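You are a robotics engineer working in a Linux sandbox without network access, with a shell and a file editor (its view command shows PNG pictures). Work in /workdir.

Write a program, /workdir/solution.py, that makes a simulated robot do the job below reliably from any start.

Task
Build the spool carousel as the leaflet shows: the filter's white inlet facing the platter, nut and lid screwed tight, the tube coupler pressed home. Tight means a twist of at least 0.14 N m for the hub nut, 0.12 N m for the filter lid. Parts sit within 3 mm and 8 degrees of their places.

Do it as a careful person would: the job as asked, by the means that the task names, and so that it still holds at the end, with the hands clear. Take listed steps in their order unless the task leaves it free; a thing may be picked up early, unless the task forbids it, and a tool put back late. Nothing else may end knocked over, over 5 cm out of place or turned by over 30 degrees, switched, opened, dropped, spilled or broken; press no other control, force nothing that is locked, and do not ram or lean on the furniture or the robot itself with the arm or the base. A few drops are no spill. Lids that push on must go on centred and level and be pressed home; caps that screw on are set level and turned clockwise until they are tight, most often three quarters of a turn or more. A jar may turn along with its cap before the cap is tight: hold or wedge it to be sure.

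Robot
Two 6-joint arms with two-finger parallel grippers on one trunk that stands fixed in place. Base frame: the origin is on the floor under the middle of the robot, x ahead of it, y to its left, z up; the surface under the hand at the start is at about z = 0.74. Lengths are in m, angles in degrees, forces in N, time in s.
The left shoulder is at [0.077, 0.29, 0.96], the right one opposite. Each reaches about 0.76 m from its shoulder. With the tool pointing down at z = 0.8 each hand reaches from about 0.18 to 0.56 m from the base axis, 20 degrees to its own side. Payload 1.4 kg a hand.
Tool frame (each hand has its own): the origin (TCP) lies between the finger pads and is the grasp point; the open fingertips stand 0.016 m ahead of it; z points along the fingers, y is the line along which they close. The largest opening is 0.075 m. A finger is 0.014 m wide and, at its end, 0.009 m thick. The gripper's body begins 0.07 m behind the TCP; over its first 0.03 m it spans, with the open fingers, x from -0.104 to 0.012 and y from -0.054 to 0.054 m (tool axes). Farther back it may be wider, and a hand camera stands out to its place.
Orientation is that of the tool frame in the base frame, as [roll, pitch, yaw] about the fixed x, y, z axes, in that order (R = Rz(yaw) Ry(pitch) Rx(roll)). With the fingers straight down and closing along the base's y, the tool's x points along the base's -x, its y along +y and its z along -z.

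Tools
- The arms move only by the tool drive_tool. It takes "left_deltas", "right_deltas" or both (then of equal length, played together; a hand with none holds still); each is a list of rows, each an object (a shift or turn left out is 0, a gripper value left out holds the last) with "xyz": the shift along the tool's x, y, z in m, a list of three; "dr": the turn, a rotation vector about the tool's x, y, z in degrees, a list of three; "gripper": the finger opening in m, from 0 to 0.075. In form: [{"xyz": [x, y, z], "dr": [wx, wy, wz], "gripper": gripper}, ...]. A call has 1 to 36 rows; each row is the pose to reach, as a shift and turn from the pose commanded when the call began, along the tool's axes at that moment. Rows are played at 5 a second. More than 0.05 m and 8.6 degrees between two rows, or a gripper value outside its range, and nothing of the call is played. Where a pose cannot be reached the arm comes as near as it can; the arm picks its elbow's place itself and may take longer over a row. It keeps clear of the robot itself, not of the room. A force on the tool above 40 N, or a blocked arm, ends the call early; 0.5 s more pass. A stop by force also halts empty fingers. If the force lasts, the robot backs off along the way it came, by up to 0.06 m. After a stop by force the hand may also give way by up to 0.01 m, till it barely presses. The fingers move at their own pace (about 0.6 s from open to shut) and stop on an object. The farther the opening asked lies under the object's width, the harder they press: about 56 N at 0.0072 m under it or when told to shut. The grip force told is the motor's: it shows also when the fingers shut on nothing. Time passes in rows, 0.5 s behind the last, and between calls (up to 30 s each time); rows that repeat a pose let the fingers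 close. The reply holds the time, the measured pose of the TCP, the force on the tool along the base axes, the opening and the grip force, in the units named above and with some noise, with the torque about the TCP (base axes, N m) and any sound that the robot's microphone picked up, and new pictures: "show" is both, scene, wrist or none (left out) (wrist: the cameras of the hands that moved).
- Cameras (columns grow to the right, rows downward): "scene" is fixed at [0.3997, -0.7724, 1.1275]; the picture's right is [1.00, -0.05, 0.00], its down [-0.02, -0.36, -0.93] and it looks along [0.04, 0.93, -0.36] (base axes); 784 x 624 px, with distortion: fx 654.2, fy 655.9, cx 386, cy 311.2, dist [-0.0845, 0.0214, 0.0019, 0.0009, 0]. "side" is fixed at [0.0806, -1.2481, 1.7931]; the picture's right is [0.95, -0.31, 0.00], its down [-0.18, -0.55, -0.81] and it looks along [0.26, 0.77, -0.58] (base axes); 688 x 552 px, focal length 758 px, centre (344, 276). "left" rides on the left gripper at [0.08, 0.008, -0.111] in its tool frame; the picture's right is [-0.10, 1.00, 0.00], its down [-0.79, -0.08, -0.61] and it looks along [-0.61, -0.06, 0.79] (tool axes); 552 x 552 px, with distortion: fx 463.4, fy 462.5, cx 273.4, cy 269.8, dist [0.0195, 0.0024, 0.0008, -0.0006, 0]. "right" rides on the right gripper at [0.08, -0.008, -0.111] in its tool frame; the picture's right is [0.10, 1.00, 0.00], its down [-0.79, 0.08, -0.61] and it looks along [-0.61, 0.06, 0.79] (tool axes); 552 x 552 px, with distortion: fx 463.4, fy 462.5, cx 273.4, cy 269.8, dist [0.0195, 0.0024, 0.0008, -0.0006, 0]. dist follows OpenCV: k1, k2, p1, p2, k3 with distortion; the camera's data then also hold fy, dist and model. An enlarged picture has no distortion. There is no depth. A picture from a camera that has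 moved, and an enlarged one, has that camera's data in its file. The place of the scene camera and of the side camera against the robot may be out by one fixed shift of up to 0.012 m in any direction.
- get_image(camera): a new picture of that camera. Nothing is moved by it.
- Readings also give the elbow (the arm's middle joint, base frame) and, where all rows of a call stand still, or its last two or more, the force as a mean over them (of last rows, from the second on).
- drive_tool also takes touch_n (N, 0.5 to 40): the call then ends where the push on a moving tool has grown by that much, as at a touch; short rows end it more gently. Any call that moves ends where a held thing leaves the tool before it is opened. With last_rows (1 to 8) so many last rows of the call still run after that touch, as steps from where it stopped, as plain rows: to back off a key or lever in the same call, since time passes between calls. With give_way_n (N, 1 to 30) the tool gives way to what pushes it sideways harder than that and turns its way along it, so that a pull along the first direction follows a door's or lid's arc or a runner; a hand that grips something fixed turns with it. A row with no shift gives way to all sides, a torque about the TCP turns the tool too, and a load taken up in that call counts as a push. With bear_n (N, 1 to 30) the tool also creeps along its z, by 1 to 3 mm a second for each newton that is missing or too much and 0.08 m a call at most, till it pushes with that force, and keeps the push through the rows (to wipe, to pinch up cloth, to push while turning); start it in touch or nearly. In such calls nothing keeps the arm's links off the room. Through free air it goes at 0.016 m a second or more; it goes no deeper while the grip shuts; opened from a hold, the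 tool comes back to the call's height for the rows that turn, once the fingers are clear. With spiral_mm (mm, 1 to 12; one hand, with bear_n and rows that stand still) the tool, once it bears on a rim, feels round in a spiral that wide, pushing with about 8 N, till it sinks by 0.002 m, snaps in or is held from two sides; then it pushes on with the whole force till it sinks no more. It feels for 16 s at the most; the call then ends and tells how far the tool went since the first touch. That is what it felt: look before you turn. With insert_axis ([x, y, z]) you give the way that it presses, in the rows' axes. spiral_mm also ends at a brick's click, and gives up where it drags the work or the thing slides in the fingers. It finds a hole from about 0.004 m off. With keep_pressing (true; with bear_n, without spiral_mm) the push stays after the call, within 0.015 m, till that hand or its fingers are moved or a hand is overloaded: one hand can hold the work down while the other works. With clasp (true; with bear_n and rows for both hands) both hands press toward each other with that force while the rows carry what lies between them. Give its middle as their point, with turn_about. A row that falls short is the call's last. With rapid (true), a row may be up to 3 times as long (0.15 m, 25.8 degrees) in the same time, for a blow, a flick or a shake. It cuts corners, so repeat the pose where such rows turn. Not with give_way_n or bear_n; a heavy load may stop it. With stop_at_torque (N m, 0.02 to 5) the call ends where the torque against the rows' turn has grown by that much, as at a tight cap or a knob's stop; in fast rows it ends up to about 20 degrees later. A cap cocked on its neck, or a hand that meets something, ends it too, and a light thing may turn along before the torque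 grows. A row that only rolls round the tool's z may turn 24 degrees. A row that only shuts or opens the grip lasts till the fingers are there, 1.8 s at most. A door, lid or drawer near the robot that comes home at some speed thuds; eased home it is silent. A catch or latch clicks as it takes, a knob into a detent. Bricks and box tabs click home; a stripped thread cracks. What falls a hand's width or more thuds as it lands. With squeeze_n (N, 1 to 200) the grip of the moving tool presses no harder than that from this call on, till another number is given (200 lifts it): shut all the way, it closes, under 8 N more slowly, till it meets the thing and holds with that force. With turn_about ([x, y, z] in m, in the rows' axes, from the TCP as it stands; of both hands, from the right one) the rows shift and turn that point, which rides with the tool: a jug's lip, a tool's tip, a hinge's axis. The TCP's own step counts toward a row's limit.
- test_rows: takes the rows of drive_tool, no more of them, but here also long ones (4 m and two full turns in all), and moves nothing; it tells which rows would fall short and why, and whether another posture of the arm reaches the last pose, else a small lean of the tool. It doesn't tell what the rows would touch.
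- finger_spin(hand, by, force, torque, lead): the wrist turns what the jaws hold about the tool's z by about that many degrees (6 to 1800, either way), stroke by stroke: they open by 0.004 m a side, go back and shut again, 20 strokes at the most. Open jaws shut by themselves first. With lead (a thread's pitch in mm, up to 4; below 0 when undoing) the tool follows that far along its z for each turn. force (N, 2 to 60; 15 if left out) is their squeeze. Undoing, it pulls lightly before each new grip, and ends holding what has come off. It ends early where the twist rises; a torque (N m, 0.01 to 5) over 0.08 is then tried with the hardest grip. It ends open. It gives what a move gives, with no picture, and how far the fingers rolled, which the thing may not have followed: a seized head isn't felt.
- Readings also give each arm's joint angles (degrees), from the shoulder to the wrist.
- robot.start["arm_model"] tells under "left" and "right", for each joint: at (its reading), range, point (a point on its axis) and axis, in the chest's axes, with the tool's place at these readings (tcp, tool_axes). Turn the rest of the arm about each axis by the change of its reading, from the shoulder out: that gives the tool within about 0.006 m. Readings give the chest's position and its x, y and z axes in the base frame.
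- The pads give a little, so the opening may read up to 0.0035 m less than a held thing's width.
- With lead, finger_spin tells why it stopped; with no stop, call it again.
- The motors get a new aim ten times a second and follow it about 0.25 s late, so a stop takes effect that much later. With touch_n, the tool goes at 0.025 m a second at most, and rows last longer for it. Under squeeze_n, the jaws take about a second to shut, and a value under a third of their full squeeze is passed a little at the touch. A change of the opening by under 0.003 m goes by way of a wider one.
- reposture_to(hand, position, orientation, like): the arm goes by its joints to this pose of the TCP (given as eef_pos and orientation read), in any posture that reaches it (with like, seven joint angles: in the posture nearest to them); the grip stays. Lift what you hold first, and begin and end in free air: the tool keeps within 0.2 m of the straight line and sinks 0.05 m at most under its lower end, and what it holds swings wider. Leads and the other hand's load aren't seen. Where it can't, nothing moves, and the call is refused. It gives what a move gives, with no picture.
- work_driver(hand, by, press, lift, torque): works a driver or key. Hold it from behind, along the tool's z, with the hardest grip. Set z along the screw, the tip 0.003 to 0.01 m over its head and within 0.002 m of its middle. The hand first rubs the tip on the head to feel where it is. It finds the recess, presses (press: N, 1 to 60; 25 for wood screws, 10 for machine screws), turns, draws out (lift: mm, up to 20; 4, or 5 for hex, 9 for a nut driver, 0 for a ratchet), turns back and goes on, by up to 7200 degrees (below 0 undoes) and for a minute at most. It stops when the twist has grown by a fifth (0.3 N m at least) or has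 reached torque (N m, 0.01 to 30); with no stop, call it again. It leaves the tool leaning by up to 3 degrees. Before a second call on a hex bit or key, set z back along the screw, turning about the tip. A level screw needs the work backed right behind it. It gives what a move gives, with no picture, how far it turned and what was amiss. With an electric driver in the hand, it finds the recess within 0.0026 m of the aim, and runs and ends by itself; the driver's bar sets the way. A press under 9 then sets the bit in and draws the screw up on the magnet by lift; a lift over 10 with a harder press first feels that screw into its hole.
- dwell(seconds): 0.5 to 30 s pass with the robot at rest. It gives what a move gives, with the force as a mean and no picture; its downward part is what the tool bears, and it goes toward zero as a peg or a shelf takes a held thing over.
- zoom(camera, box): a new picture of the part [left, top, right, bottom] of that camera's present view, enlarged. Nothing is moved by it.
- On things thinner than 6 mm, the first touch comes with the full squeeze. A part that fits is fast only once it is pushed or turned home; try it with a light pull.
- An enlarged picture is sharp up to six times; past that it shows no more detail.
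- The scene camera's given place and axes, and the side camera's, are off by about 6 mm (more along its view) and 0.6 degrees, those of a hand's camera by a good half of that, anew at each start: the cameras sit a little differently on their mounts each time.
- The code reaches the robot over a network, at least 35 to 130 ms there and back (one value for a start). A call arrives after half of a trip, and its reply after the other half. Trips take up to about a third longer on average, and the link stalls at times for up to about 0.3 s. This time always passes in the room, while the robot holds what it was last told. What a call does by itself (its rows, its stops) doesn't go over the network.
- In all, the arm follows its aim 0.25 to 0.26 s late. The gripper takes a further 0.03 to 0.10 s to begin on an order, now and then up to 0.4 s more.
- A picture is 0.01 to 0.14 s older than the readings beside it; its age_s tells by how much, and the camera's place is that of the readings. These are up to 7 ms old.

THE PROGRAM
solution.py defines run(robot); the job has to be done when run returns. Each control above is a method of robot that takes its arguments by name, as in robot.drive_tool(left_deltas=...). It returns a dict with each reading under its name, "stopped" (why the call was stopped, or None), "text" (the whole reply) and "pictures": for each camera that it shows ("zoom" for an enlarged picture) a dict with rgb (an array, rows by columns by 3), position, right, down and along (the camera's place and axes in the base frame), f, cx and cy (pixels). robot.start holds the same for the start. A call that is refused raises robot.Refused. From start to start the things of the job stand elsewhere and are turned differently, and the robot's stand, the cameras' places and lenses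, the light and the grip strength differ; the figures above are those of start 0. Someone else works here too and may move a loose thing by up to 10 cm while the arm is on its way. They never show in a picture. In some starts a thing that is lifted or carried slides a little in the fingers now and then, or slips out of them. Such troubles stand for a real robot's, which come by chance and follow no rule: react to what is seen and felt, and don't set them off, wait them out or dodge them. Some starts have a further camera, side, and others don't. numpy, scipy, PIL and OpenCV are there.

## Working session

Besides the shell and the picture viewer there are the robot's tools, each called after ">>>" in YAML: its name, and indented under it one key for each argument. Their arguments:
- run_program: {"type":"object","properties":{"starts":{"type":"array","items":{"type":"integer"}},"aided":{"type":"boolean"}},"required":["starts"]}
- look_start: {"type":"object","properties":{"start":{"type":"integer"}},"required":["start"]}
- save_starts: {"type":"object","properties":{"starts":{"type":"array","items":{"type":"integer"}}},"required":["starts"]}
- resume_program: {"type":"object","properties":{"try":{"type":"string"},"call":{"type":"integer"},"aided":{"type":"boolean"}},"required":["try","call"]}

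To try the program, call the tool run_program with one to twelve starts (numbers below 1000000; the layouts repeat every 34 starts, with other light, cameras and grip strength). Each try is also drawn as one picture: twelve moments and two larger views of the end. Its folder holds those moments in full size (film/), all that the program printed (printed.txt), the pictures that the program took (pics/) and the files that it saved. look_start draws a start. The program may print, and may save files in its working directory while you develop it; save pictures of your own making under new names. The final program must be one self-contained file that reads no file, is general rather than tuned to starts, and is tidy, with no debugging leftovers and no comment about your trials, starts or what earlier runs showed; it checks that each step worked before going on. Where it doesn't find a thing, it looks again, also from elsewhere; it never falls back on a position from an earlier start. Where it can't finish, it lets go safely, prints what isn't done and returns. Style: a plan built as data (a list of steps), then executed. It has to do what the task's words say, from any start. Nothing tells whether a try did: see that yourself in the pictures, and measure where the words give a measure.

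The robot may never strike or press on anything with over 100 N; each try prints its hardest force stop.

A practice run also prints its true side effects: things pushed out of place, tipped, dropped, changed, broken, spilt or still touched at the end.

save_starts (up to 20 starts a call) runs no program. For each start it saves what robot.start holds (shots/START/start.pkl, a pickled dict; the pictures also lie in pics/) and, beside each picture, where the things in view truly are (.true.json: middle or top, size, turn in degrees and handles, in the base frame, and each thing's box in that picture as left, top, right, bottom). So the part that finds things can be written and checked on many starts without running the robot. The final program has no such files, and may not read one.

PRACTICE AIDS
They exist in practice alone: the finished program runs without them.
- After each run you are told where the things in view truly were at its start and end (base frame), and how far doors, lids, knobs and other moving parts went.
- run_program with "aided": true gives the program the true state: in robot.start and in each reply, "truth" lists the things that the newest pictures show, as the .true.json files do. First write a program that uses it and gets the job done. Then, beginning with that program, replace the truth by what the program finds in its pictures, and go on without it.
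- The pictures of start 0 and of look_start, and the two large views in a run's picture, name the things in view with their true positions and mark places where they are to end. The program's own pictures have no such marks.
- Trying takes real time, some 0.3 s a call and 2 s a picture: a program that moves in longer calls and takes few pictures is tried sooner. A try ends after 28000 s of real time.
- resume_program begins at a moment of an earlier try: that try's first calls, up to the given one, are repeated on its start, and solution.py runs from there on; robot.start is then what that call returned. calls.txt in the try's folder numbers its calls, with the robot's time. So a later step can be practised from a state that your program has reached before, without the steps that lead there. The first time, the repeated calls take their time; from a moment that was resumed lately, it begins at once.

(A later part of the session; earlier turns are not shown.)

```bash
cd /workdir && sed -n '/STEP 11/,/STEP 12/p' runs/022_start10/log.txt | cut -c1-260
```

```text
[300] STEP 11 nut t 583.1 507.3
[300] nut left 0.65 at 240 -110 760 yaw -5 pitch -15 
[302]   measure nut 0.90 0.99 58 (0.4 -0.0 -0.6 | -0.2 -0.4 -0.4)
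[302]   grasp 0.71 at 238 -109 759 yaw -4 pitch -15
[305]   measure nut 0.94 0.99 57 (0.0 0.1 -0.4 | -0.0 -0.2 0.5)
[305]   grasp 0.76 at 238 -109 759 yaw -4 pitch -14
[306]   down [-0.21 -0.12  0.96]
[307]   shut 26.3 26.2 [ 0.33 -0.92  1.85]
[308]   put 0.07 at 316 108 851 yaw 9 pitch -15
[310]   held 0.93 47 (0.3 0.4 0.7 | -0.1 -0.1 0.2)
[310]   base 0.94 169 (-0.5 -0.3 -0.6 | 0.1 -0.0 0.1) z -0.0
[310]   close 0.93 169 (0.0 -0.0 0.0 | 0.0 0.0 -0.0)
[312]   settled [-0.29  1.11 19.69]
[314]   held 0.95 48 (0.3 0.3 0.6 | -0.1 -0.2 0.2)
[314]   base 0.94 104 (-0.3 -0.3 -0.0 | -0.0 0.1 -0.0) z -0.1
[314]   close 0.94 104 (0.0 -0.0 0.0 | 0.0 0.0 0.0)
[314]   before [-0.09  1.25 19.63]
[316]   sunk to 6: [0.41 0.61 6.38] [-0.6  0.6  2.9] truth: [{'name': 'carousel base', 'centre': [0.315, 0.081, 0.773], 'size': [0.212, 0.144, 0.067], 'yaw': -90.0, 'tilt': 0, 'foot_top_z': [0.74, 0.807]
[317] push cmd 0 lag -0.1 [1.29 0.16 6.47] F [ 3.5 -0.1  2.1] M [ 0.07  0.13 -0.02] J6lag -0.20 w 26.3 [('base', [0.74, 0.807], -90.0), ('sing', [0.74, 0.778], -175.0), (' nut', [0.801, 0.813], -14.0)]  []
[318] push cmd 0 lag -0.1 [1.12 0.08 5.42] F [-1.3  1.6  6.9] M [ 0.05 -0.04  0.04] J6lag -0.10 w 26.3 [('base', [0.74, 0.807], -90.0), ('sing', [0.74, 0.778], -175.0), (' nut', [0.801, 0.813], -14.0)]  []
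[319] range -170 70 [27.48 36.64 98.19 56.05 81.45 36.12]
[320] turn 30 cmd -30 lag -0.2 [0.69 0.28 6.01] F [-2.6  3.2  3.9] M [-0.03 -0.08  0.07] J6lag -0.51 w 26.3 [('base', [0.74, 0.807], -90.0), ('sing', [0.74, 0.778], -175.0), (' nut', [0.801, 0.813], -44.0)]  []
[321] turn 60 cmd -60 lag -0.3 [ 1.25 -0.15  6.08] F [ 3.1 -3.1  2.9] M [-0.04 -0.02  0.07] J6lag -0.62 w 26.3 [('base', [0.74, 0.807], -90.0), ('sing', [0.74, 0.778], -175.0), (' nut', [0.801, 0.813], -74.0)]  []
[322] turn 90 cmd -90 lag -0.6 [0.53 0.31 6.  ] F [ 2.5 -1.6  1.8] M [ 0.12 -0.09  0.06] J6lag -0.80 w 26.3 [('base', [0.74, 0.807], -90.0), ('sing', [0.74, 0.778], -175.0), (' nut', [0.801, 0.813], -103.0)]  []
[323] turn 120 cmd -120 lag -0.7 [0.41 0.38 5.95] F [ 2.4 -1.9  3.5] M [ 0.01 -0.02  0.07] J6lag -1.04 w 26.3 [('base', [0.74, 0.807], -90.0), ('sing', [0.74, 0.778], -175.0), (' nut', [0.801, 0.813], -133.0)]  []
[324] turn 150 cmd -150 lag -0.7 [0.47 1.03 5.7 ] F [ 1.2 -2.2  3. ] M [-0.14 -0.14  0.07] J6lag -0.89 w 26.3 [('base', [0.74, 0.807], -90.0), ('sing', [0.74, 0.778], -175.0), (' nut', [0.801, 0.813], -163.0)]  []
[327] back cmd 66 lag 0.3 [-1.31 -3.67  6.79] F [ 3.6 -1.  -1.5] M [ 0.04  0.04 -0.01] J6lag -0.08 w 34.5 [('base', [0.74, 0.807], -90.0), ('sing', [0.74, 0.778], -175.0), (' nut', [0.801, 0.813], -163.0)]  []
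[328] shut cmd 66 lag 0.2 [-0.46 -3.92  6.2 ] F [0.6 1.  0.3] M [-0.05  0.02 -0.01] J6lag -0.18 w 26.3 [('base', [0.74, 0.807], -90.0), ('sing', [0.74, 0.778], -175.0), (' nut', [0.801, 0.813], -163.0)]  []
[329] turn 180 cmd 36 lag -0.4 [-1.08 -0.67  4.98] F [-3.2  0.1  4.7] M [ 0.05 -0.03  0.07] J6lag -0.76 w 26.3 [('base', [0.74, 0.807], -90.0), ('sing', [0.74, 0.778], -175.0), (' nut', [0.8, 0.813], 167.0)]  []
[330] turn 210 cmd 6 lag -0.3 [-2.07 -0.08  4.84] F [-4.   3.4  4. ] M [-0.17 -0.17  0.06] J6lag -0.56 w 26.3 [('base', [0.74, 0.807], -90.0), ('sing', [0.74, 0.778], -175.0), (' nut', [0.8, 0.812], 137.0)]  []
[331] turn 240 cmd -24 lag -0.4 [-1.96  1.23  4.71] F [-2.5  2.4  5.2] M [0.05 0.04 0.1 ] J6lag -0.48 w 26.3 [('base', [0.74, 0.807], -90.0), ('sing', [0.74, 0.778], -175.0), (' nut', [0.8, 0.812], 107.0)]  []
[332] turn 270 cmd -54 lag -0.3 [-1.21  2.05  4.91] F [ 3.9 -1.1  2.6] M [-0.17  0.15  0.05] J6lag -0.53 w 26.3 [('base', [0.74, 0.807], -90.0), ('sing', [0.74, 0.778], -175.0), (' nut', [0.8, 0.812], 77.0)]  []
[333] turn 300 cmd -84 lag -0.5 [-0.08  2.86  4.86] F [ 2.  -1.9  3.1] M [-0.12  0.02  0.08] J6lag -0.79 w 26.3 [('base', [0.74, 0.807], -90.0), ('sing', [0.74, 0.778], -175.0), (' nut', [0.8, 0.812], 47.0)]  []
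[334] turn 330 cmd -114 lag -0.9 [0.98 3.37 4.95] F [ 3.8 -2.9  2.3] M [ 0.01 -0.03  0.08] J6lag -1.06 w 26.3 [('base', [0.74, 0.807], -90.0), ('sing', [0.74, 0.778], -175.0), (' nut', [0.8, 0.812], 18.0)]  []
[335] turn 360 cmd -144 lag -0.9 [2.36 2.81 4.77] F [ 2.8 -2.2  2.4] M [ 0.02 -0.13  0.05] J6lag -1.08 w 26.3 [('base', [0.74, 0.807], -90.0), ('sing', [0.74, 0.778], -175.0), (' nut', [0.8, 0.812], -12.0)]  []
[338] back cmd 36 lag -0.0 [0.1  0.64 6.04] F [ 2.7 -1.6 -1. ] M [ 0.06  0.01 -0.05] J6lag 0.13 w 34.4 [('base', [0.74, 0.807], -90.0), ('sing', [0.74, 0.778], -175.0), (' nut', [0.8, 0.812], -12.0)]  []
[339] shut cmd 36 lag -0.1 [-0.13  0.57  5.86] F [-3.1 -0.3 -0.2] M [0.01 0.03 0.07] J6lag -0.07 w 26.5 [('base', [0.74, 0.807], -90.0), ('sing', [0.74, 0.778], -175.0), (' nut', [0.8, 0.812], -12.0)]  []
[340] turn 390 cmd 6 lag -0.6 [0.72 0.41 4.95] F [ 1.4 -1.2  3.1] M [0.25 0.15 0.1 ] J6lag -0.92 w 26.6 [('base', [0.74, 0.807], -90.0), ('sing', [0.74, 0.778], -175.0), (' nut', [0.8, 0.812], -41.0)]  []
[341] turn 420 cmd -24 lag -0.2 [0.24 0.55 4.71] F [-3.3  3.1  4.5] M [ 0.05 -0.02  0.1 ] J6lag -0.63 w 26.6 [('base', [0.74, 0.807], -90.0), ('sing', [0.74, 0.778], -175.0), (' nut', [0.8, 0.812], -72.0)]  []
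[342] turn 450 cmd -54 lag -0.6 [0.89 0.52 4.94] F [ 3.3 -1.1  3.2] M [-0.04  0.01  0.1 ] J6lag -0.83 w 26.6 [('base', [0.74, 0.807], -90.0), ('sing', [0.74, 0.778], -175.0), (' nut', [0.8, 0.812], -101.0)]  []
[343] turn 480 cmd -84 lag -0.4 [0.73 0.63 4.67] F [ 3.3 -2.9  2.7] M [ 0.01 -0.01  0.06] J6lag -0.61 w 26.6 [('base', [0.74, 0.807], -90.0), ('sing', [0.74, 0.778], -175.0), (' nut', [0.799, 0.811], -131.0)]  []
[344] turn 510 cmd -114 lag -0.5 [0.72 1.07 4.75] F [ 1.3 -0.9  3.7] M [ 0.01 -0.2   0.05] J6lag -0.65 w 26.6 [('base', [0.74, 0.807], -90.0), ('sing', [0.74, 0.778], -175.0), (' nut', [0.799, 0.811], -161.0)]  []
[345] turn 540 cmd -144 lag -0.8 [0.71 1.23 4.83] F [ 3.6 -3.2  3.5] M [-0.14  0.09  0.08] J6lag -1.12 w 26.6 [('base', [0.74, 0.807], -90.0), ('sing', [0.74, 0.778], -175.0), (' nut', [0.799, 0.811], 169.0)]  []
[348] back cmd 36 lag -0.1 [0.47 0.37 6.27] F [ 4.9 -1.3 -2.1] M [ 0.09  0.04 -0.03] J6lag 0.22 w 34.2 [('base', [0.74, 0.807], -90.0), ('sing', [0.74, 0.778], -175.0), (' nut', [0.799, 0.811], 169.0)]  []
[349] shut cmd 36 lag -0.1 [0.02 0.46 6.25] F [-1.5  0.  -1. ] M [-0.01  0.05 -0.01] J6lag -0.09 w 26.5 [('base', [0.74, 0.807], -90.0), ('sing', [0.74, 0.778], -175.0), (' nut', [0.799, 0.811], 169.0)]  []
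[350] turn 570 cmd 6 lag -0.6 [0.28 0.74 5.18] F [-2.7  1.3  3.7] M [0.09 0.12 0.07] J6lag -0.79 w 26.5 [('base', [0.74, 0.807], -90.0), ('sing', [0.74, 0.778], -175.0), (' nut', [0.799, 0.811], 140.0)]  []
[351] turn 600 cmd -24 lag -0.2 [0.2  0.9  4.92] F [-3.2  2.   3.8] M [-0.04 -0.09  0.06] J6lag -0.52 w 26.5 [('base', [0.74, 0.807], -90.0), ('sing', [0.74, 0.778], -175.0), (' nut', [0.799, 0.811], 109.0)]  []
[352] turn 630 cmd -54 lag -0.2 [0.58 0.37 5.33] F [ 3.5 -1.7  2.4] M [-0.04  0.    0.06] J6lag -0.57 w 26.5 [('base', [0.74, 0.807], -90.0), ('sing', [0.74, 0.778], -175.0), (' nut', [0.799, 0.811], 79.0)]  []
[353] turn 660 cmd -84 lag -0.2 [0.47 0.49 5.27] F [ 2.5 -2.   3.1] M [0.01 0.02 0.07] J6lag -0.56 w 26.5 [('base', [0.74, 0.807], -90.0), ('sing', [0.74, 0.778], -175.0), (' nut', [0.799, 0.811], 49.0)]  []
[354] turn 690 cmd -114 lag -0.4 [0.34 0.92 5.25] F [ 2.5 -3.   0.9] M [-0.07 -0.16  0.1 ] J6lag -0.68 w 26.5 [('base', [0.74, 0.807], -90.0), ('sing', [0.74, 0.778], -175.0), (' nut', [0.799, 0.811], 19.0)]  []
[355] turn 720 cmd -144 lag -0.6 [0.75 1.44 5.22] F [ 3.  -1.5  2.5] M [-0.05 -0.03  0.05] J6lag -0.95 w 26.5 [('base', [0.74, 0.807], -90.0), ('sing', [0.74, 0.778], -175.0), (' nut', [0.799, 0.811], -10.0)]  []
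[358] back cmd 36 lag 0.1 [-0.45 -0.1   6.28] F [ 3.  -1.7 -0.7] M [ 0.02  0.06 -0.07] J6lag 0.37 w 34.5 [('base', [0.74, 0.807], -90.0), ('sing', [0.74, 0.778], -175.0), (' nut', [0.799, 0.811], -10.0)]  []
[359] shut cmd 36 lag 0.0 [-0.52 -0.08  6.1 ] F [-2.3  0.1 -0.6] M [0.03 0.01 0.  ] J6lag -0.16 w 26.7 [('base', [0.74, 0.807], -90.0), ('sing', [0.74, 0.778], -175.0), (' nut', [0.799, 0.811], -10.0)]  []
[360] turn 750 cmd 6 lag -0.1 [-0.56  0.12  4.98] F [-3.4  1.7  4.8] M [-0.06 -0.04  0.07] J6lag -0.51 w 26.7 [('base', [0.74, 0.807], -90.0), ('sing', [0.74, 0.778], -175.0), (' nut', [0.798, 0.811], -40.0)]  []
[361] turn 780 cmd -24 lag -0.2 [-0.64  0.93  4.75] F [-3.7  2.9  5.3] M [-0.05  0.01  0.09] J6lag -0.54 w 26.7 [('base', [0.74, 0.807], -90.0), ('sing', [0.74, 0.778], -175.0), (' nut', [0.798, 0.81], -70.0)]  []
[362] turn 810 cmd -54 lag -0.2 [0.15 0.97 4.86] F [ 3.5 -2.2  3.1] M [ 0.09 -0.01  0.04] J6lag -0.43 w 26.7 [('base', [0.74, 0.807], -90.0), ('sing', [0.74, 0.778], -175.0), (' nut', [0.798, 0.81], -100.0)]  []
[363] turn 840 cmd -84 lag -0.5 [0.52 1.47 4.82] F [ 3.  -2.5  3.9] M [-0.07 -0.1   0.07] J6lag -0.78 w 26.7 [('base', [0.74, 0.807], -90.0), ('sing', [0.74, 0.778], -175.0), (' nut', [0.798, 0.81], -130.0)]  []
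[364] turn 870 cmd -114 lag -0.4 [0.69 1.54 4.77] F [ 3.5 -3.2  3.4] M [0.05 0.07 0.06] J6lag -0.72 w 26.7 [('base', [0.74, 0.807], -90.0), ('sing', [0.74, 0.778], -175.0), (' nut', [0.798, 0.81], -160.0)]  []
[365] turn 900 cmd -144 lag -0.6 [1.25 1.82 5.04] F [ 2.5 -1.2  4. ] M [-0.08  0.04  0.06] J6lag -1.00 w 26.7 [('base', [0.74, 0.807], -90.0), ('sing', [0.74, 0.778], -175.0), (' nut', [0.798, 0.81], 170.0)]  []
[368] back cmd 36 lag -0.1 [ 0.38 -0.64  5.45] F [ 4.1 -1.  -1. ] M [ 0.03  0.02 -0.03] J6lag 0.04 w 34.9 [('base', [0.74, 0.807], -90.0), ('sing', [0.74, 0.778], -175.0), (' nut', [0.798, 0.81], 170.0)]  []
[369] shut cmd 36 lag -0.1 [-0.47 -0.24  4.99] F [-5.1  0.9  1.1] M [-0.07 -0.03  0.02] J6lag -0.01 w 26.4 [('base', [0.74, 0.807], -90.0), ('sing', [0.74, 0.778], -175.0), (' nut', [0.798, 0.81], 170.0)]  []
[370] turn 930 cmd 6 lag -0.3 [-0.68  0.62  4.2 ] F [-4.7  2.5  3.7] M [-0.02 -0.04  0.08] J6lag -0.68 w 26.4 [('base', [0.74, 0.807], -90.0), ('sing', [0.74, 0.778], -175.0), (' nut', [0.798, 0.81], 140.0)]  []
[371] turn 960 cmd -24 lag -0.4 [-0.61  0.67  4.03] F [-2.8  2.4  4. ] M [-0.02  0.08  0.03] J6lag -0.79 w 26.4 [('base', [0.74, 0.807], -90.0), ('sing', [0.74, 0.778], -175.0), (' nut', [0.798, 0.81], 110.0)]  []
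[372] turn 990 cmd -54 lag -0.3 [-0.26  1.23  3.96] F [-1.3  1.4  4.6] M [ 0.05 -0.13  0.06] J6lag -0.46 w 26.4 [('base', [0.74, 0.807], -90.0), ('sing', [0.74, 0.778], -175.0), (' nut', [0.798, 0.81], 80.0)]  []
[373] turn 1020 cmd -84 lag -0.6 [0.22 1.13 3.91] F [ 2.5 -2.3  1.9] M [0.13 0.06 0.12] J6lag -0.86 w 26.4 [('base', [0.74, 0.807], -90.0), ('sing', [0.74, 0.778], -175.0), (' nut', [0.798, 0.81], 50.0)]  []
[374] turn 1050 cmd -114 lag -0.3 [0.72 1.59 4.07] F [ 2.4 -2.7  2.6] M [ 0.09 -0.03  0.07] J6lag -0.67 w 26.4 [('base', [0.74, 0.807], -90.0), ('sing', [0.74, 0.778], -175.0), (' nut', [0.797, 0.809], 20.0)]  []
[375] turn 1080 cmd -144 lag -0.6 [1.17 1.89 3.95] F [ 3.2 -2.1  2.1] M [-0.13  0.07  0.04] J6lag -0.81 w 26.4 [('base', [0.74, 0.807], -90.0), ('sing', [0.74, 0.778], -175.0), (' nut', [0.797, 0.809], -10.0)]  []
[378] back cmd 36 lag 0.2 [ 0.67 -0.27  4.38] F [ 2.4 -0.8 -0.2] M [ 0.07  0.07 -0.03] J6lag 0.45 w 34.7 [('base', [0.74, 0.807], -90.0), ('sing', [0.74, 0.778], -175.0), (' nut', [0.797, 0.809], -10.0)]  []
[379] shut cmd 36 lag 0.1 [0.18 0.08 4.24] F [-0.6  0.4  0.2] M [-0.03  0.    0.  ] J6lag -0.13 w 26.9 [('base', [0.74, 0.807], -90.0), ('sing', [0.74, 0.778], -175.0), (' nut', [0.797, 0.809], -10.0)]  []
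[380] turn 1110 cmd 6 lag -0.1 [0.07 0.56 3.18] F [-3.4  2.   3.9] M [-0.01  0.02  0.07] J6lag -0.55 w 26.9 [('base', [0.74, 0.807], -90.0), ('sing', [0.74, 0.778], -175.0), (' nut', [0.797, 0.809], -39.0)]  []
[381] turn 1140 cmd -24 lag -0.4 [0.26 0.89 2.96] F [-1.4  2.   5.2] M [ 0.02 -0.11  0.05] J6lag -0.70 w 26.9 [('base', [0.74, 0.807], -90.0), ('sing', [0.74, 0.778], -175.0), (' nut', [0.797, 0.809], -69.0)]  []
[382] turn 1170 cmd -54 lag -0.5 [0.38 0.31 3.06] F [ 2.7 -2.3  3.6] M [0.05 0.01 0.08] J6lag -0.93 w 26.9 [('base', [0.74, 0.807], -90.0), ('sing', [0.74, 0.778], -175.0), (' nut', [0.797, 0.809], -99.0)]  []
[383] turn 1200 cmd -84 lag -0.4 [0.56 0.6  3.07] F [ 4.1 -4.6  2.5] M [0.12 0.02 0.09] J6lag -0.91 w 26.9 [('base', [0.74, 0.807], -90.0), ('sing', [0.74, 0.778], -175.0), (' nut', [0.797, 0.809], -129.0)]  []
[384] turn 1230 cmd -114 lag -0.6 [0.58 0.91 2.99] F [ 2.5 -2.3  2.4] M [-0.01 -0.19  0.04] J6lag -0.92 w 26.9 [('base', [0.74, 0.807], -90.0), ('sing', [0.74, 0.778], -175.0), (' nut', [0.797, 0.809], -159.0)]  []
[385] turn 1260 cmd -144 lag -0.8 [0.94 1.1  3.05] F [ 2.3 -0.6  1.6] M [-0.11 -0.18  0.07] J6lag -1.08 w 26.9 [('base', [0.74, 0.807], -90.0), ('sing', [0.74, 0.778], -175.0), (' nut', [0.797, 0.809], 171.0)]  []
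[388] back cmd 36 lag 0.2 [0.06 0.31 3.98] F [ 3.1 -0.9 -1.4] M [ 0.06  0.01 -0.04] J6lag 0.46 w 34.5 [('base', [0.74, 0.807], -90.0), ('sing', [0.74, 0.778], -175.0), (' nut', [0.797, 0.809], 171.0)]  []
[389] shut cmd 36 lag 0.2 [-0.05  0.27  3.61] F [ 0.  -0.2 -0.3] M [0.02 0.06 0.  ] J6lag -0.09 w 26.8 [('base', [0.74, 0.807], -90.0), ('sing', [0.74, 0.778], -175.0), (' nut', [0.797, 0.809], 171.0)]  []
[390] turn 1290 cmd 6 lag -0.2 [-0.15  0.55  2.4 ] F [-3.7  2.2  4. ] M [-0.03 -0.05  0.06] J6lag -0.61 w 26.8 [('base', [0.74, 0.807], -90.0), ('sing', [0.74, 0.778], -175.0), (' nut', [0.797, 0.809], 141.0)]  []
[391] turn 1320 cmd -24 lag -0.6 [-0.23  0.66  2.36] F [-3.5  2.6  3.9] M [ 0.03 -0.15  0.04] J6lag -0.89 w 26.8 [('base', [0.74, 0.807], -90.0), ('sing', [0.74, 0.778], -175.0), (' nut', [0.796, 0.809], 111.0)]  []
[392] turn 1350 cmd -54 lag -0.1 [0.2  0.67 2.45] F [ 1.5 -0.2  1.5] M [ 0.02 -0.03  0.09] J6lag -0.54 w 26.8 [('base', [0.74, 0.807], -90.0), ('sing', [0.74, 0.778], -175.0), (' nut', [0.796, 0.808], 81.0)]  []
[393] turn 1380 cmd -84 lag -0.6 [0.4  1.22 2.3 ] F [ 2.1 -2.3  2.7] M [ 0.09 -0.17  0.06] J6lag -0.92 w 26.8 [('base', [0.74, 0.807], -90.0), ('sing', [0.74, 0.778], -175.0), (' nut', [0.796, 0.808], 51.0)]  []
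[394] turn 1410 cmd -114 lag -0.9 [0.65 1.28 2.28] F [ 2.4 -1.5  3.9] M [-0.06 -0.13  0.06] J6lag -1.21 w 26.8 [('base', [0.74, 0.807], -90.0), ('sing', [0.74, 0.778], -175.0), (' nut', [0.796, 0.808], 21.0)]  []
[395] turn 1440 cmd -144 lag -1.0 [0.84 1.19 2.45] F [ 2.4 -2.4  1.7] M [-0.2  -0.06  0.04] J6lag -1.39 w 26.8 [('base', [0.74, 0.807], -90.0), ('sing', [0.74, 0.778], -175.0), (' nut', [0.796, 0.808], -9.0)]  []
[398] back cmd 36 lag -0.0 [ 0.87 -0.68  3.52] F [ 2.8 -2.  -1.1] M [ 0.03  0.02 -0.01] J6lag 0.00 w 34.6 [('base', [0.74, 0.807], -90.0), ('sing', [0.74, 0.778], -175.0), (' nut', [0.796, 0.808], -9.0)]  []
[399] shut cmd 36 lag -0.1 [ 0.07 -0.28  2.71] F [ 2.3 -1.1 -0.3] M [ 0.03  0.11 -0.04] J6lag -0.17 w 26.7 [('base', [0.74, 0.807], -90.0), ('sing', [0.74, 0.778], -175.0), (' nut', [0.796, 0.808], -9.0)]  []
[400] ease cmd 36 lag -0.2 [-0.28 -0.37  2.7 ] F [-1.6 -0.5  1.3] M [ 0.07 -0.04 -0.05] J6lag -0.14 w 26.7 [('base', [0.74, 0.807], -90.0), ('sing', [0.74, 0.778], -175.0), (' nut', [0.796, 0.808], -9.0)]  []
[402]   base 0.84 101 (0.1 0.8 0.7 | 0.1 -0.1 -0.1) z 0.6
[403]   check 1.00 0.97 52 (0.3 0.3 2.3 | 1.0 -1.5 4.4)
[404] STEP 12 post t 778.5 507.3
```

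```bash
cd /workdir && sed -n '/STEP 14/,$p' runs/022_start5/log.txt | cut -c1-220
```

```text
[92] STEP 14 felt t 221.3 92.8
[92] felt left 2.41 at 317 -37 766 yaw -57 pitch -5 
[94]   measure felt 1.00 0.99 62 (0.2 -0.2 -0.3 | -0.2 -0.0 1.1)
[94]   grasp 2.41 at 317 -36 766 yaw -62 pitch -5
[97]   measure felt 1.00 0.99 62 (-0.7 0.1 -0.2 | -0.0 -0.0 0.2)
[97]   grasp 2.41 at 317 -36 766 yaw -62 pitch -5
[98]   down [ 0.23 -0.86  0.85]
[99]   shut 18.7 26.2 [ 1.14 -1.93  1.63]
[100]   put 0.43 at 353 197 900 yaw -18 pitch -5
[102]   held 1.00 34 (1.3 -0.0 0.3 | -0.3 0.6 0.0)
[102]   base 0.89 449 (-1.1 0.5 -0.5 | -0.1 0.0 -0.0) z -0.1
[102]   close 0.90 607 (0.1 0.2 0.3 | 0.1 -0.0 0.1)
[102]   measure housing 0.87 0.93 179 (0.3 -0.1 -0.3 | -0.1 -0.1 -0.3)
[103]   settled [ 0.35  0.27 25.17]
[105]   held 0.97 35 (1.3 0.1 0.4 | -0.3 0.7 -0.0)
[105]   base 0.89 436 (0.2 -0.1 0.1 | -0.1 0.0 -0.1) z 0.2
[105]   close 0.89 472 (0.1 0.2 0.2 | 0.1 -0.1 0.0)
[105]   measure housing 0.89 0.94 143 (-0.1 -0.1 -0.2 | 0.0 0.0 0.2)
[105]   before [ 0.02  0.43 25.27]
[107]   sunk to 14: [ 0.53  0.11 14.52] [0.4 0.1 1.2] truth: [{'name': 'carousel base', 'centre': [0.362, 0.113, 0.773], 'size': [0.212, 0.144, 0.067], 'yaw': 102.0, 'tilt': 0, 'foot_top_z': [0.74, 0.807]
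[108]   sunk to 12: [ 0.72  0.08 12.41] [ 0.5 -0.2  0.8] truth: [{'name': 'carousel base', 'centre': [0.362, 0.113, 0.773], 'size': [0.212, 0.144, 0.067], 'yaw': 102.0, 'tilt': 0, 'foot_top_z': [0.74, 0.807]
[110]   base 0.91 449 (-0.3 -0.3 -0.1 | -0.1 0.0 -0.0) z 0.2
[111]   check 0.78 0.88 32 (0.1 -0.5 2.1 | -0.0 -1.5 0.2)
[112] STEP 15 lid t 249.3 92.8
[112] lid left 0.70 at 328 -128 759 yaw 30 pitch -5 
[114]   measure lid 0.86 0.99 84 (0.0 0.2 -0.1 | 0.0 -0.1 -0.0)
[114]   grasp 0.69 at 327 -129 759 yaw 30 pitch -5
[117]   measure lid 0.82 0.98 83 (-0.1 0.5 -0.1 | -0.0 -0.2 -0.1)
[117]   grasp 0.69 at 327 -128 759 yaw 30 pitch -5
[118]   down [ 0.68 -0.63  1.32]
[119]   shut 33.9 26.2 [ 1.05 -1.08  2.06]
[120]   put 0.20 at 351 199 893 yaw 22 pitch -5
[122]   held 0.96 71 (0.0 0.5 0.3 | 0.2 0.1 -0.0)
[122]   base 0.89 291 (0.1 -0.4 -0.8 | -0.0 0.1 0.1) z -0.6
[122]   close 0.90 385 (-0.1 0.1 0.3 | 0.1 -0.1 -0.0)
[122]   measure housing 0.91 0.98 132 (0.1 0.3 -0.1 | 0.1 0.0 -0.1)
[123]   settled [ 0.43  0.65 10.83]
[125]   held 0.98 71 (-0.2 0.5 0.4 | 0.3 -0.2 -0.0)
[125]   base 0.90 267 (-0.1 -0.1 -0.2 | -0.0 0.0 0.0) z -0.4
[125]   close 0.91 282 (-0.1 0.0 0.2 | -0.2 -0.0 -0.1)
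[125]   measure housing 0.94 0.97 92 (-0.0 -0.1 -0.1 | 0.2 0.2 0.1)
[125]   before [ 0.03  0.51 11.34]
[127]   sunk to -2: [ 0.   -0.93  3.75] [ 3.3 -0.9  6.3] truth: [{'name': 'carousel base', 'centre': [0.362, 0.113, 0.773], 'size': [0.212, 0.144, 0.067], 'yaw': 102.0, 'tilt': 0, 'foot_top_z': [0.74, 0.807]
[128] push cmd 0 lag -0.1 [ 1.4  -0.37  3.88] F [-3.   1.5  2.7] M [-0.02 -0.01  0.  ] J6lag 0.06 w 33.9 [('base', [0.74, 0.807], 102.0), ('sing', [0.812, 0.85], 103.0), (' nut', [0.74, 0.752], -64.0)]  []
[129] push cmd 0 lag -0.1 [ 1.2  -0.02  3.49] F [-0.2  0.7  5.5] M [-0.05 -0.04 -0.02] J6lag 0.05 w 33.9 [('base', [0.74, 0.807], 102.0), ('sing', [0.811, 0.85], 103.0), (' nut', [0.74, 0.752], -64.0)]  []
[130] range -160 80 [ 13.45  24.73 102.2   58.83  87.45  33.87]
[131] turn 30 cmd -30 lag -0.4 [ 1.95 -0.53  3.53] F [0.  1.3 3.8] M [-0.01 -0.01  0.09] J6lag -0.63 w 33.9 [('base', [0.74, 0.807], 102.0), ('sing', [0.811, 0.85], 96.0), (' nut', [0.74, 0.752], -64.0)]  []
[132] turn 60 cmd -60 lag -0.1 [ 1.54 -0.65  3.64] F [ 3.4 -0.7  4.6] M [-0.07  0.04  0.06] J6lag -0.45 w 33.9 [('base', [0.74, 0.807], 102.0), ('sing', [0.811, 0.85], 96.0), (' nut', [0.74, 0.752], -64.0)]  []
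[133] turn 90 cmd -90 lag -0.5 [ 1.65 -0.87  3.56] F [ 3.6 -1.5  3.2] M [-0.04  0.01  0.06] J6lag -0.63 w 33.9 [('base', [0.74, 0.807], 102.0), ('sing', [0.812, 0.85], 96.0), (' nut', [0.74, 0.752], -64.0)]  []
[134] turn 120 cmd -120 lag -0.3 [ 1.28 -0.85  3.41] F [ 5.1 -1.5  3.8] M [-0.01  0.05  0.05] J6lag -0.46 w 33.9 [('base', [0.74, 0.807], 102.0), ('sing', [0.812, 0.85], 96.0), (' nut', [0.74, 0.752], -64.0)]  []
[135] turn 150 cmd -150 lag -0.6 [1.09 0.49 3.07] F [-0.9 -0.6  2.4] M [-0.04 -0.04  0.07] J6lag -0.67 w 33.9 [('base', [0.74, 0.807], 102.0), ('sing', [0.812, 0.85], 96.0), (' nut', [0.74, 0.752], -64.0)]  []
[138] back cmd 70 lag 0.3 [ 0.18 -1.95  4.49] F [3.2 1.3 0.5] M [ 0.02  0.04 -0.03] J6lag 0.35 w 41.4 [('base', [0.74, 0.807], 102.0), ('sing', [0.812, 0.85], 98.0), (' nut', [0.74, 0.752], -64.0)]  []
[139] shut cmd 70 lag 0.3 [-0.08 -1.76  4.52] F [-1.   0.1 -0.5] M [ 0.   -0.01 -0.01] J6lag -0.01 w 33.9 [('base', [0.74, 0.807], 102.0), ('sing', [0.812, 0.85], 98.0), (' nut', [0.74, 0.752], -64.0)]  []
[140] turn 180 cmd 40 lag -0.2 [0.93 0.36 4.02] F [-0.3  0.5  3.9] M [-0.08 -0.01  0.14] J6lag -0.39 w 33.9 [('base', [0.74, 0.807], 102.0), ('sing', [0.812, 0.85], 96.0), (' nut', [0.74, 0.752], -64.0)]  []
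[141] turn 210 cmd 10 lag -0.4 [ 1.22 -0.06  3.69] F [-3.7  2.2  3.6] M [-0.05 -0.07  0.1 ] J6lag -0.66 w 33.9 [('base', [0.74, 0.807], 102.0), ('sing', [0.812, 0.85], 96.0), (' nut', [0.74, 0.752], -64.0)]  []
[142] turn 240 cmd -20 lag -0.3 [ 1.5  -0.05  3.3 ] F [-3.2  2.   3.8] M [-0.03 -0.06  0.03] J6lag -0.47 w 33.9 [('base', [0.74, 0.807], 102.0), ('sing', [0.812, 0.85], 96.0), (' nut', [0.74, 0.752], -64.0)]  []
[143] turn 270 cmd -50 lag -0.5 [ 1.89 -0.16  3.06] F [ 4.4 -1.6  4.1] M [0.01 0.05 0.06] J6lag -0.67 w 33.9 [('base', [0.74, 0.807], 102.0), ('sing', [0.812, 0.85], 96.0), (' nut', [0.74, 0.752], -64.0)]  []
[144] turn 300 cmd -80 lag -0.5 [ 1.61 -0.47  3.64] F [ 3.6 -0.5  4.4] M [0.   0.04 0.03] J6lag -0.76 w 33.9 [('base', [0.74, 0.807], 102.0), ('sing', [0.812, 0.85], 96.0), (' nut', [0.74, 0.752], -64.0)]  []
[145] turn 330 cmd -110 lag -0.2 [ 1.59 -0.74  3.05] F [ 3.6 -2.6  4.1] M [ 0.03 -0.05  0.07] J6lag -0.39 w 33.9 [('base', [0.74, 0.807], 102.0), ('sing', [0.812, 0.85], 96.0), (' nut', [0.74, 0.752], -64.0)]  []
[146] turn 360 cmd -140 lag -0.2 [ 1.25 -1.25  2.8 ] F [ 3.3 -0.9  3.9] M [-0.03  0.01  0.09] J6lag -0.54 w 33.9 [('base', [0.74, 0.807], 102.0), ('sing', [0.812, 0.85], 96.0), (' nut', [0.74, 0.752], -64.0)]  []
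[149] back cmd 80 lag 0.3 [-0.84 -0.26  3.66] F [5.2 0.1 0.7] M [-0.08  0.01 -0.04] J6lag 0.40 w 41.8 [('base', [0.74, 0.807], 102.0), ('sing', [0.812, 0.85], 99.0), (' nut', [0.74, 0.752], -64.0)]  []
[150] shut cmd 80 lag 0.1 [-1.04  0.5   3.67] F [-1.3  0.3  0.1] M [ 0.02 -0.01 -0.03] J6lag -0.02 w 33.6 [('base', [0.74, 0.807], 102.0), ('sing', [0.812, 0.85], 99.0), (' nut', [0.74, 0.752], -64.0)]  []
[151] turn 390 cmd 50 lag -0.0 [0.14 0.16 2.87] F [-3.3  0.9  2.8] M [ 0.01 -0.06  0.05] J6lag -0.48 w 33.6 [('base', [0.74, 0.807], 102.0), ('sing', [0.812, 0.85], 96.0), (' nut', [0.74, 0.752], -64.0)]  []
[152] turn 420 cmd 20 lag -0.2 [1.74 1.21 2.61] F [-3.9  2.2  3.8] M [ 0.01 -0.01  0.08] J6lag -0.47 w 33.6 [('base', [0.74, 0.807], 102.0), ('sing', [0.812, 0.85], 96.0), (' nut', [0.74, 0.752], -64.0)]  []
[153] turn 450 cmd -10 lag -0.5 [2.42 0.75 2.56] F [-3.   1.8  3. ] M [-0.03 -0.02  0.1 ] J6lag -0.74 w 33.6 [('base', [0.74, 0.807], 102.0), ('sing', [0.812, 0.85], 96.0), (' nut', [0.74, 0.752], -64.0)]  []
[154] turn 480 cmd -40 lag -0.6 [ 3.32 -0.05  2.12] F [-2.3  1.3  3.4] M [-0.06 -0.05  0.07] J6lag -0.74 w 33.6 [('base', [0.74, 0.807], 102.0), ('sing', [0.811, 0.85], 96.0), (' nut', [0.74, 0.752], -64.0)]  []
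[155] turn 510 cmd -70 lag -0.5 [ 3.14 -1.46  2.48] F [ 2.9 -1.5  4.3] M [ 0.01 -0.02  0.08] J6lag -0.77 w 33.6 [('base', [0.74, 0.807], 102.0), ('sing', [0.811, 0.85], 96.0), (' nut', [0.74, 0.752], -64.0)]  []
[156] turn 540 cmd -100 lag -0.1 [ 2.08 -2.11  2.18] F [ 5.8 -2.5  3.2] M [0.02 0.06 0.09] J6lag -0.47 w 33.6 [('base', [0.74, 0.807], 102.0), ('sing', [0.812, 0.85], 96.0), (' nut', [0.74, 0.752], -64.0)]  []
[157] turn 570 cmd -130 lag -0.3 [ 1.56 -2.2   2.2 ] F [ 2.6 -2.5  2.8] M [0.02 0.   0.09] J6lag -0.56 w 33.6 [('base', [0.74, 0.807], 102.0), ('sing', [0.811, 0.85], 96.0), (' nut', [0.74, 0.752], -64.0)]  []
[158] turn 600 cmd -160 lag -0.1 [ 0.31 -2.01  1.73] F [ 3.8 -3.6  2.5] M [ 0.05 -0.02  0.04] J6lag -0.44 w 33.6 [('base', [0.74, 0.807], 102.0), ('sing', [0.812, 0.85], 96.0), (' nut', [0.74, 0.752], -64.0)]  []
[161] back cmd 80 lag 0.4 [ 0.2  -0.75  2.38] F [3.2 0.5 0.2] M [-0.03  0.07 -0.06] J6lag 0.42 w 41.9 [('base', [0.74, 0.807], 102.0), ('sing', [0.812, 0.85], 98.0), (' nut', [0.74, 0.752], -64.0)]  []
[162] shut cmd 80 lag 0.4 [ 0.16 -0.68  2.5 ] F [-0.8  0.8 -0.3] M [-0.04  0.01  0.03] J6lag 0.03 w 33.6 [('base', [0.74, 0.807], 102.0), ('sing', [0.812, 0.85], 98.0), (' nut', [0.74, 0.752], -64.0)]  []
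[163] turn 630 cmd 50 lag -0.1 [ 0.73 -0.39  1.58] F [-1.6  0.4  3.2] M [0.   0.   0.08] J6lag -0.54 w 33.6 [('base', [0.74, 0.807], 102.0), ('sing', [0.812, 0.85], 96.0), (' nut', [0.74, 0.752], -64.0)]  []
[164] turn 660 cmd 20 lag -0.6 [1.9  0.46 1.25] F [-3.2  1.3  3.3] M [-0.07 -0.03  0.06] J6lag -0.79 w 33.6 [('base', [0.74, 0.807], 102.0), ('sing', [0.812, 0.85], 96.0), (' nut', [0.74, 0.752], -64.0)]  []
[165] turn 690 cmd -10 lag -0.1 [ 2.11 -0.01  1.06] F [-2.9  2.3  3.2] M [-0.04 -0.03  0.04] J6lag -0.42 w 33.6 [('base', [0.74, 0.807], 102.0), ('sing', [0.812, 0.85], 96.0), (' nut', [0.74, 0.752], -64.0)]  []
[166] turn 720 cmd -40 lag -1.0 [ 2.6  -0.56  0.94] F [-1.6  1.3  4.3] M [-0.04 -0.03  0.12] J6lag -1.02 w 33.6 [('base', [0.74, 0.807], 102.0), ('sing', [0.812, 0.85], 93.0), (' nut', [0.74, 0.752], -64.0)]  []
[167] turn 750 cmd -70 lag -2.6 [ 1.69 -0.9   1.11] F [-0.7  2.1  2.3] M [-0.04  0.06  0.39] J6lag -2.45 w 33.6 [('base', [0.74, 0.807], 102.0), ('sing', [0.812, 0.85], 84.0), (' nut', [0.74, 0.752], -64.0)]  []
[169] ease cmd -70 lag -3.9 [ 1.19 -0.74  1.73] F [-2.3  2.5  0.5] M [-0.07 -0.01  0.26] J6lag -1.38 w 33.6 [('base', [0.74, 0.807], 102.0), ('sing', [0.812, 0.85], 85.0), (' nut', [0.74, 0.752], -64.0)]  []
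[171]   base 0.92 362 (0.1 -0.0 0.7 | 0.1 -0.0 -0.1) z 0.4
[172]   check 0.45 0.86 79 (-1.0 0.3 2.4 | -1.2 0.7 -0.5)
[173] STEP 16 coupler t 351.4 92.8
[173] coupler left 2.71 at 415 271 764 yaw -36 pitch -5 
[175]   measure coupler 0.93 0.94 107 (0.1 0.0 0.0 | -0.0 -0.1 2.5)
[175]   grasp 2.71 at 415 272 764 yaw -34 pitch -5
[178]   measure coupler 0.97 0.99 107 (0.0 0.0 -0.1 | -0.1 -0.1 -0.2)
[178]   grasp 2.71 at 415 272 764 yaw -34 pitch -5
[179]   down [0.2  0.95 0.2 ]
[180]   shut 13.1 23.5 [0.1  1.01 0.45]
[181]   put 1.11 at 351 197 903 yaw -24 pitch -5
[183]   held 0.98 95 (0.4 0.2 -0.0 | 0.1 0.4 -0.6)
[183]   base 0.89 458 (0.2 0.6 -0.5 | 0.0 0.1 0.1) z -0.1
[183]   close 0.90 783 (0.1 0.1 0.2 | 0.0 0.0 0.0)
[183]   measure lid 0.90 0.99 61 (-0.2 -0.2 -0.2 | 0.0 -0.3 -8.8)
[184]   settled [ 0.65 -0.26 10.73]
[186]   held 0.97 95 (0.3 0.1 -0.1 | -0.0 0.0 -0.8)
[186]   base 0.88 449 (-0.3 0.2 -0.4 | 0.0 0.0 -0.0) z -0.3
[186]   close 0.90 708 (0.0 0.2 0.3 | 0.0 -0.0 0.0)
[186]   measure lid 0.94 0.99 53 (0.1 -0.0 0.1 | -0.1 -0.0 0.0)
[186]   before [ 0.57 -0.6  10.61]
[188]   sunk to 0: [-0.74 -0.65  4.95] [-0.2  0.5  3.7] truth: [{'name': 'carousel base', 'centre': [0.362, 0.113, 0.773], 'size': [0.212, 0.144, 0.067], 'yaw': 102.0, 'tilt': 0, 'foot_top_z': [0.74, 0.807]
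[189]   press 3 [ 0.53 -0.49  4.76] [-2.9  0.4  2.1] truth: [{'name': 'carousel base', 'centre': [0.362, 0.113, 0.773], 'size': [0.212, 0.144, 0.067], 'yaw': 102.0, 'tilt': 0, 'foot_top_z': [0.74, 0.807]
[190]   press 7 [ 1.8  -1.09  2.94] [ 3.5 -2.   6.3] truth: [{'name': 'carousel base', 'centre': [0.362, 0.113, 0.773], 'size': [0.212, 0.144, 0.067], 'yaw': 102.0, 'tilt': 0, 'foot_top_z': [0.74, 0.807]
[191]   press 11 [ 2.09 -1.34 -0.66] [1.  0.2 8.1] heard: snap truth: [{'name': 'carousel base', 'centre': [0.362, 0.113, 0.773], 'size': [0.212, 0.144, 0.067], 'yaw': 102.0, 'tilt': 0, 'foot_top_z': [
[192]   press 15 [ 2.03 -1.08 -1.69] [-2.7  1.1 14. ] truth: [{'name': 'carousel base', 'centre': [0.362, 0.113, 0.773], 'size': [0.212, 0.144, 0.067], 'yaw': 102.0, 'tilt': 0, 'foot_top_z': [0.74, 0.807]
[193]   press 15 [ 1.55 -1.29 -1.72] [ 1.2 -0.6 15.5] truth: [{'name': 'carousel base', 'centre': [0.362, 0.113, 0.773], 'size': [0.212, 0.144, 0.067], 'yaw': 102.0, 'tilt': 0, 'foot_top_z': [0.74, 0.807]
[194]   press 0 [-1.92  0.65  0.45] [ 2.7 -2.2  1.2] truth: [{'name': 'carousel base', 'centre': [0.362, 0.113, 0.773], 'size': [0.212, 0.144, 0.067], 'yaw': 102.0, 'tilt': 0, 'foot_top_z': [0.74, 0.807]
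[196]   base 0.91 454 (-0.4 -0.9 0.4 | -0.1 0.0 -0.1) z 0.3
[197]   check 0.96 0.67 105 (-0.0 0.2 0.9 | 0.1 0.2 -3.4)
```

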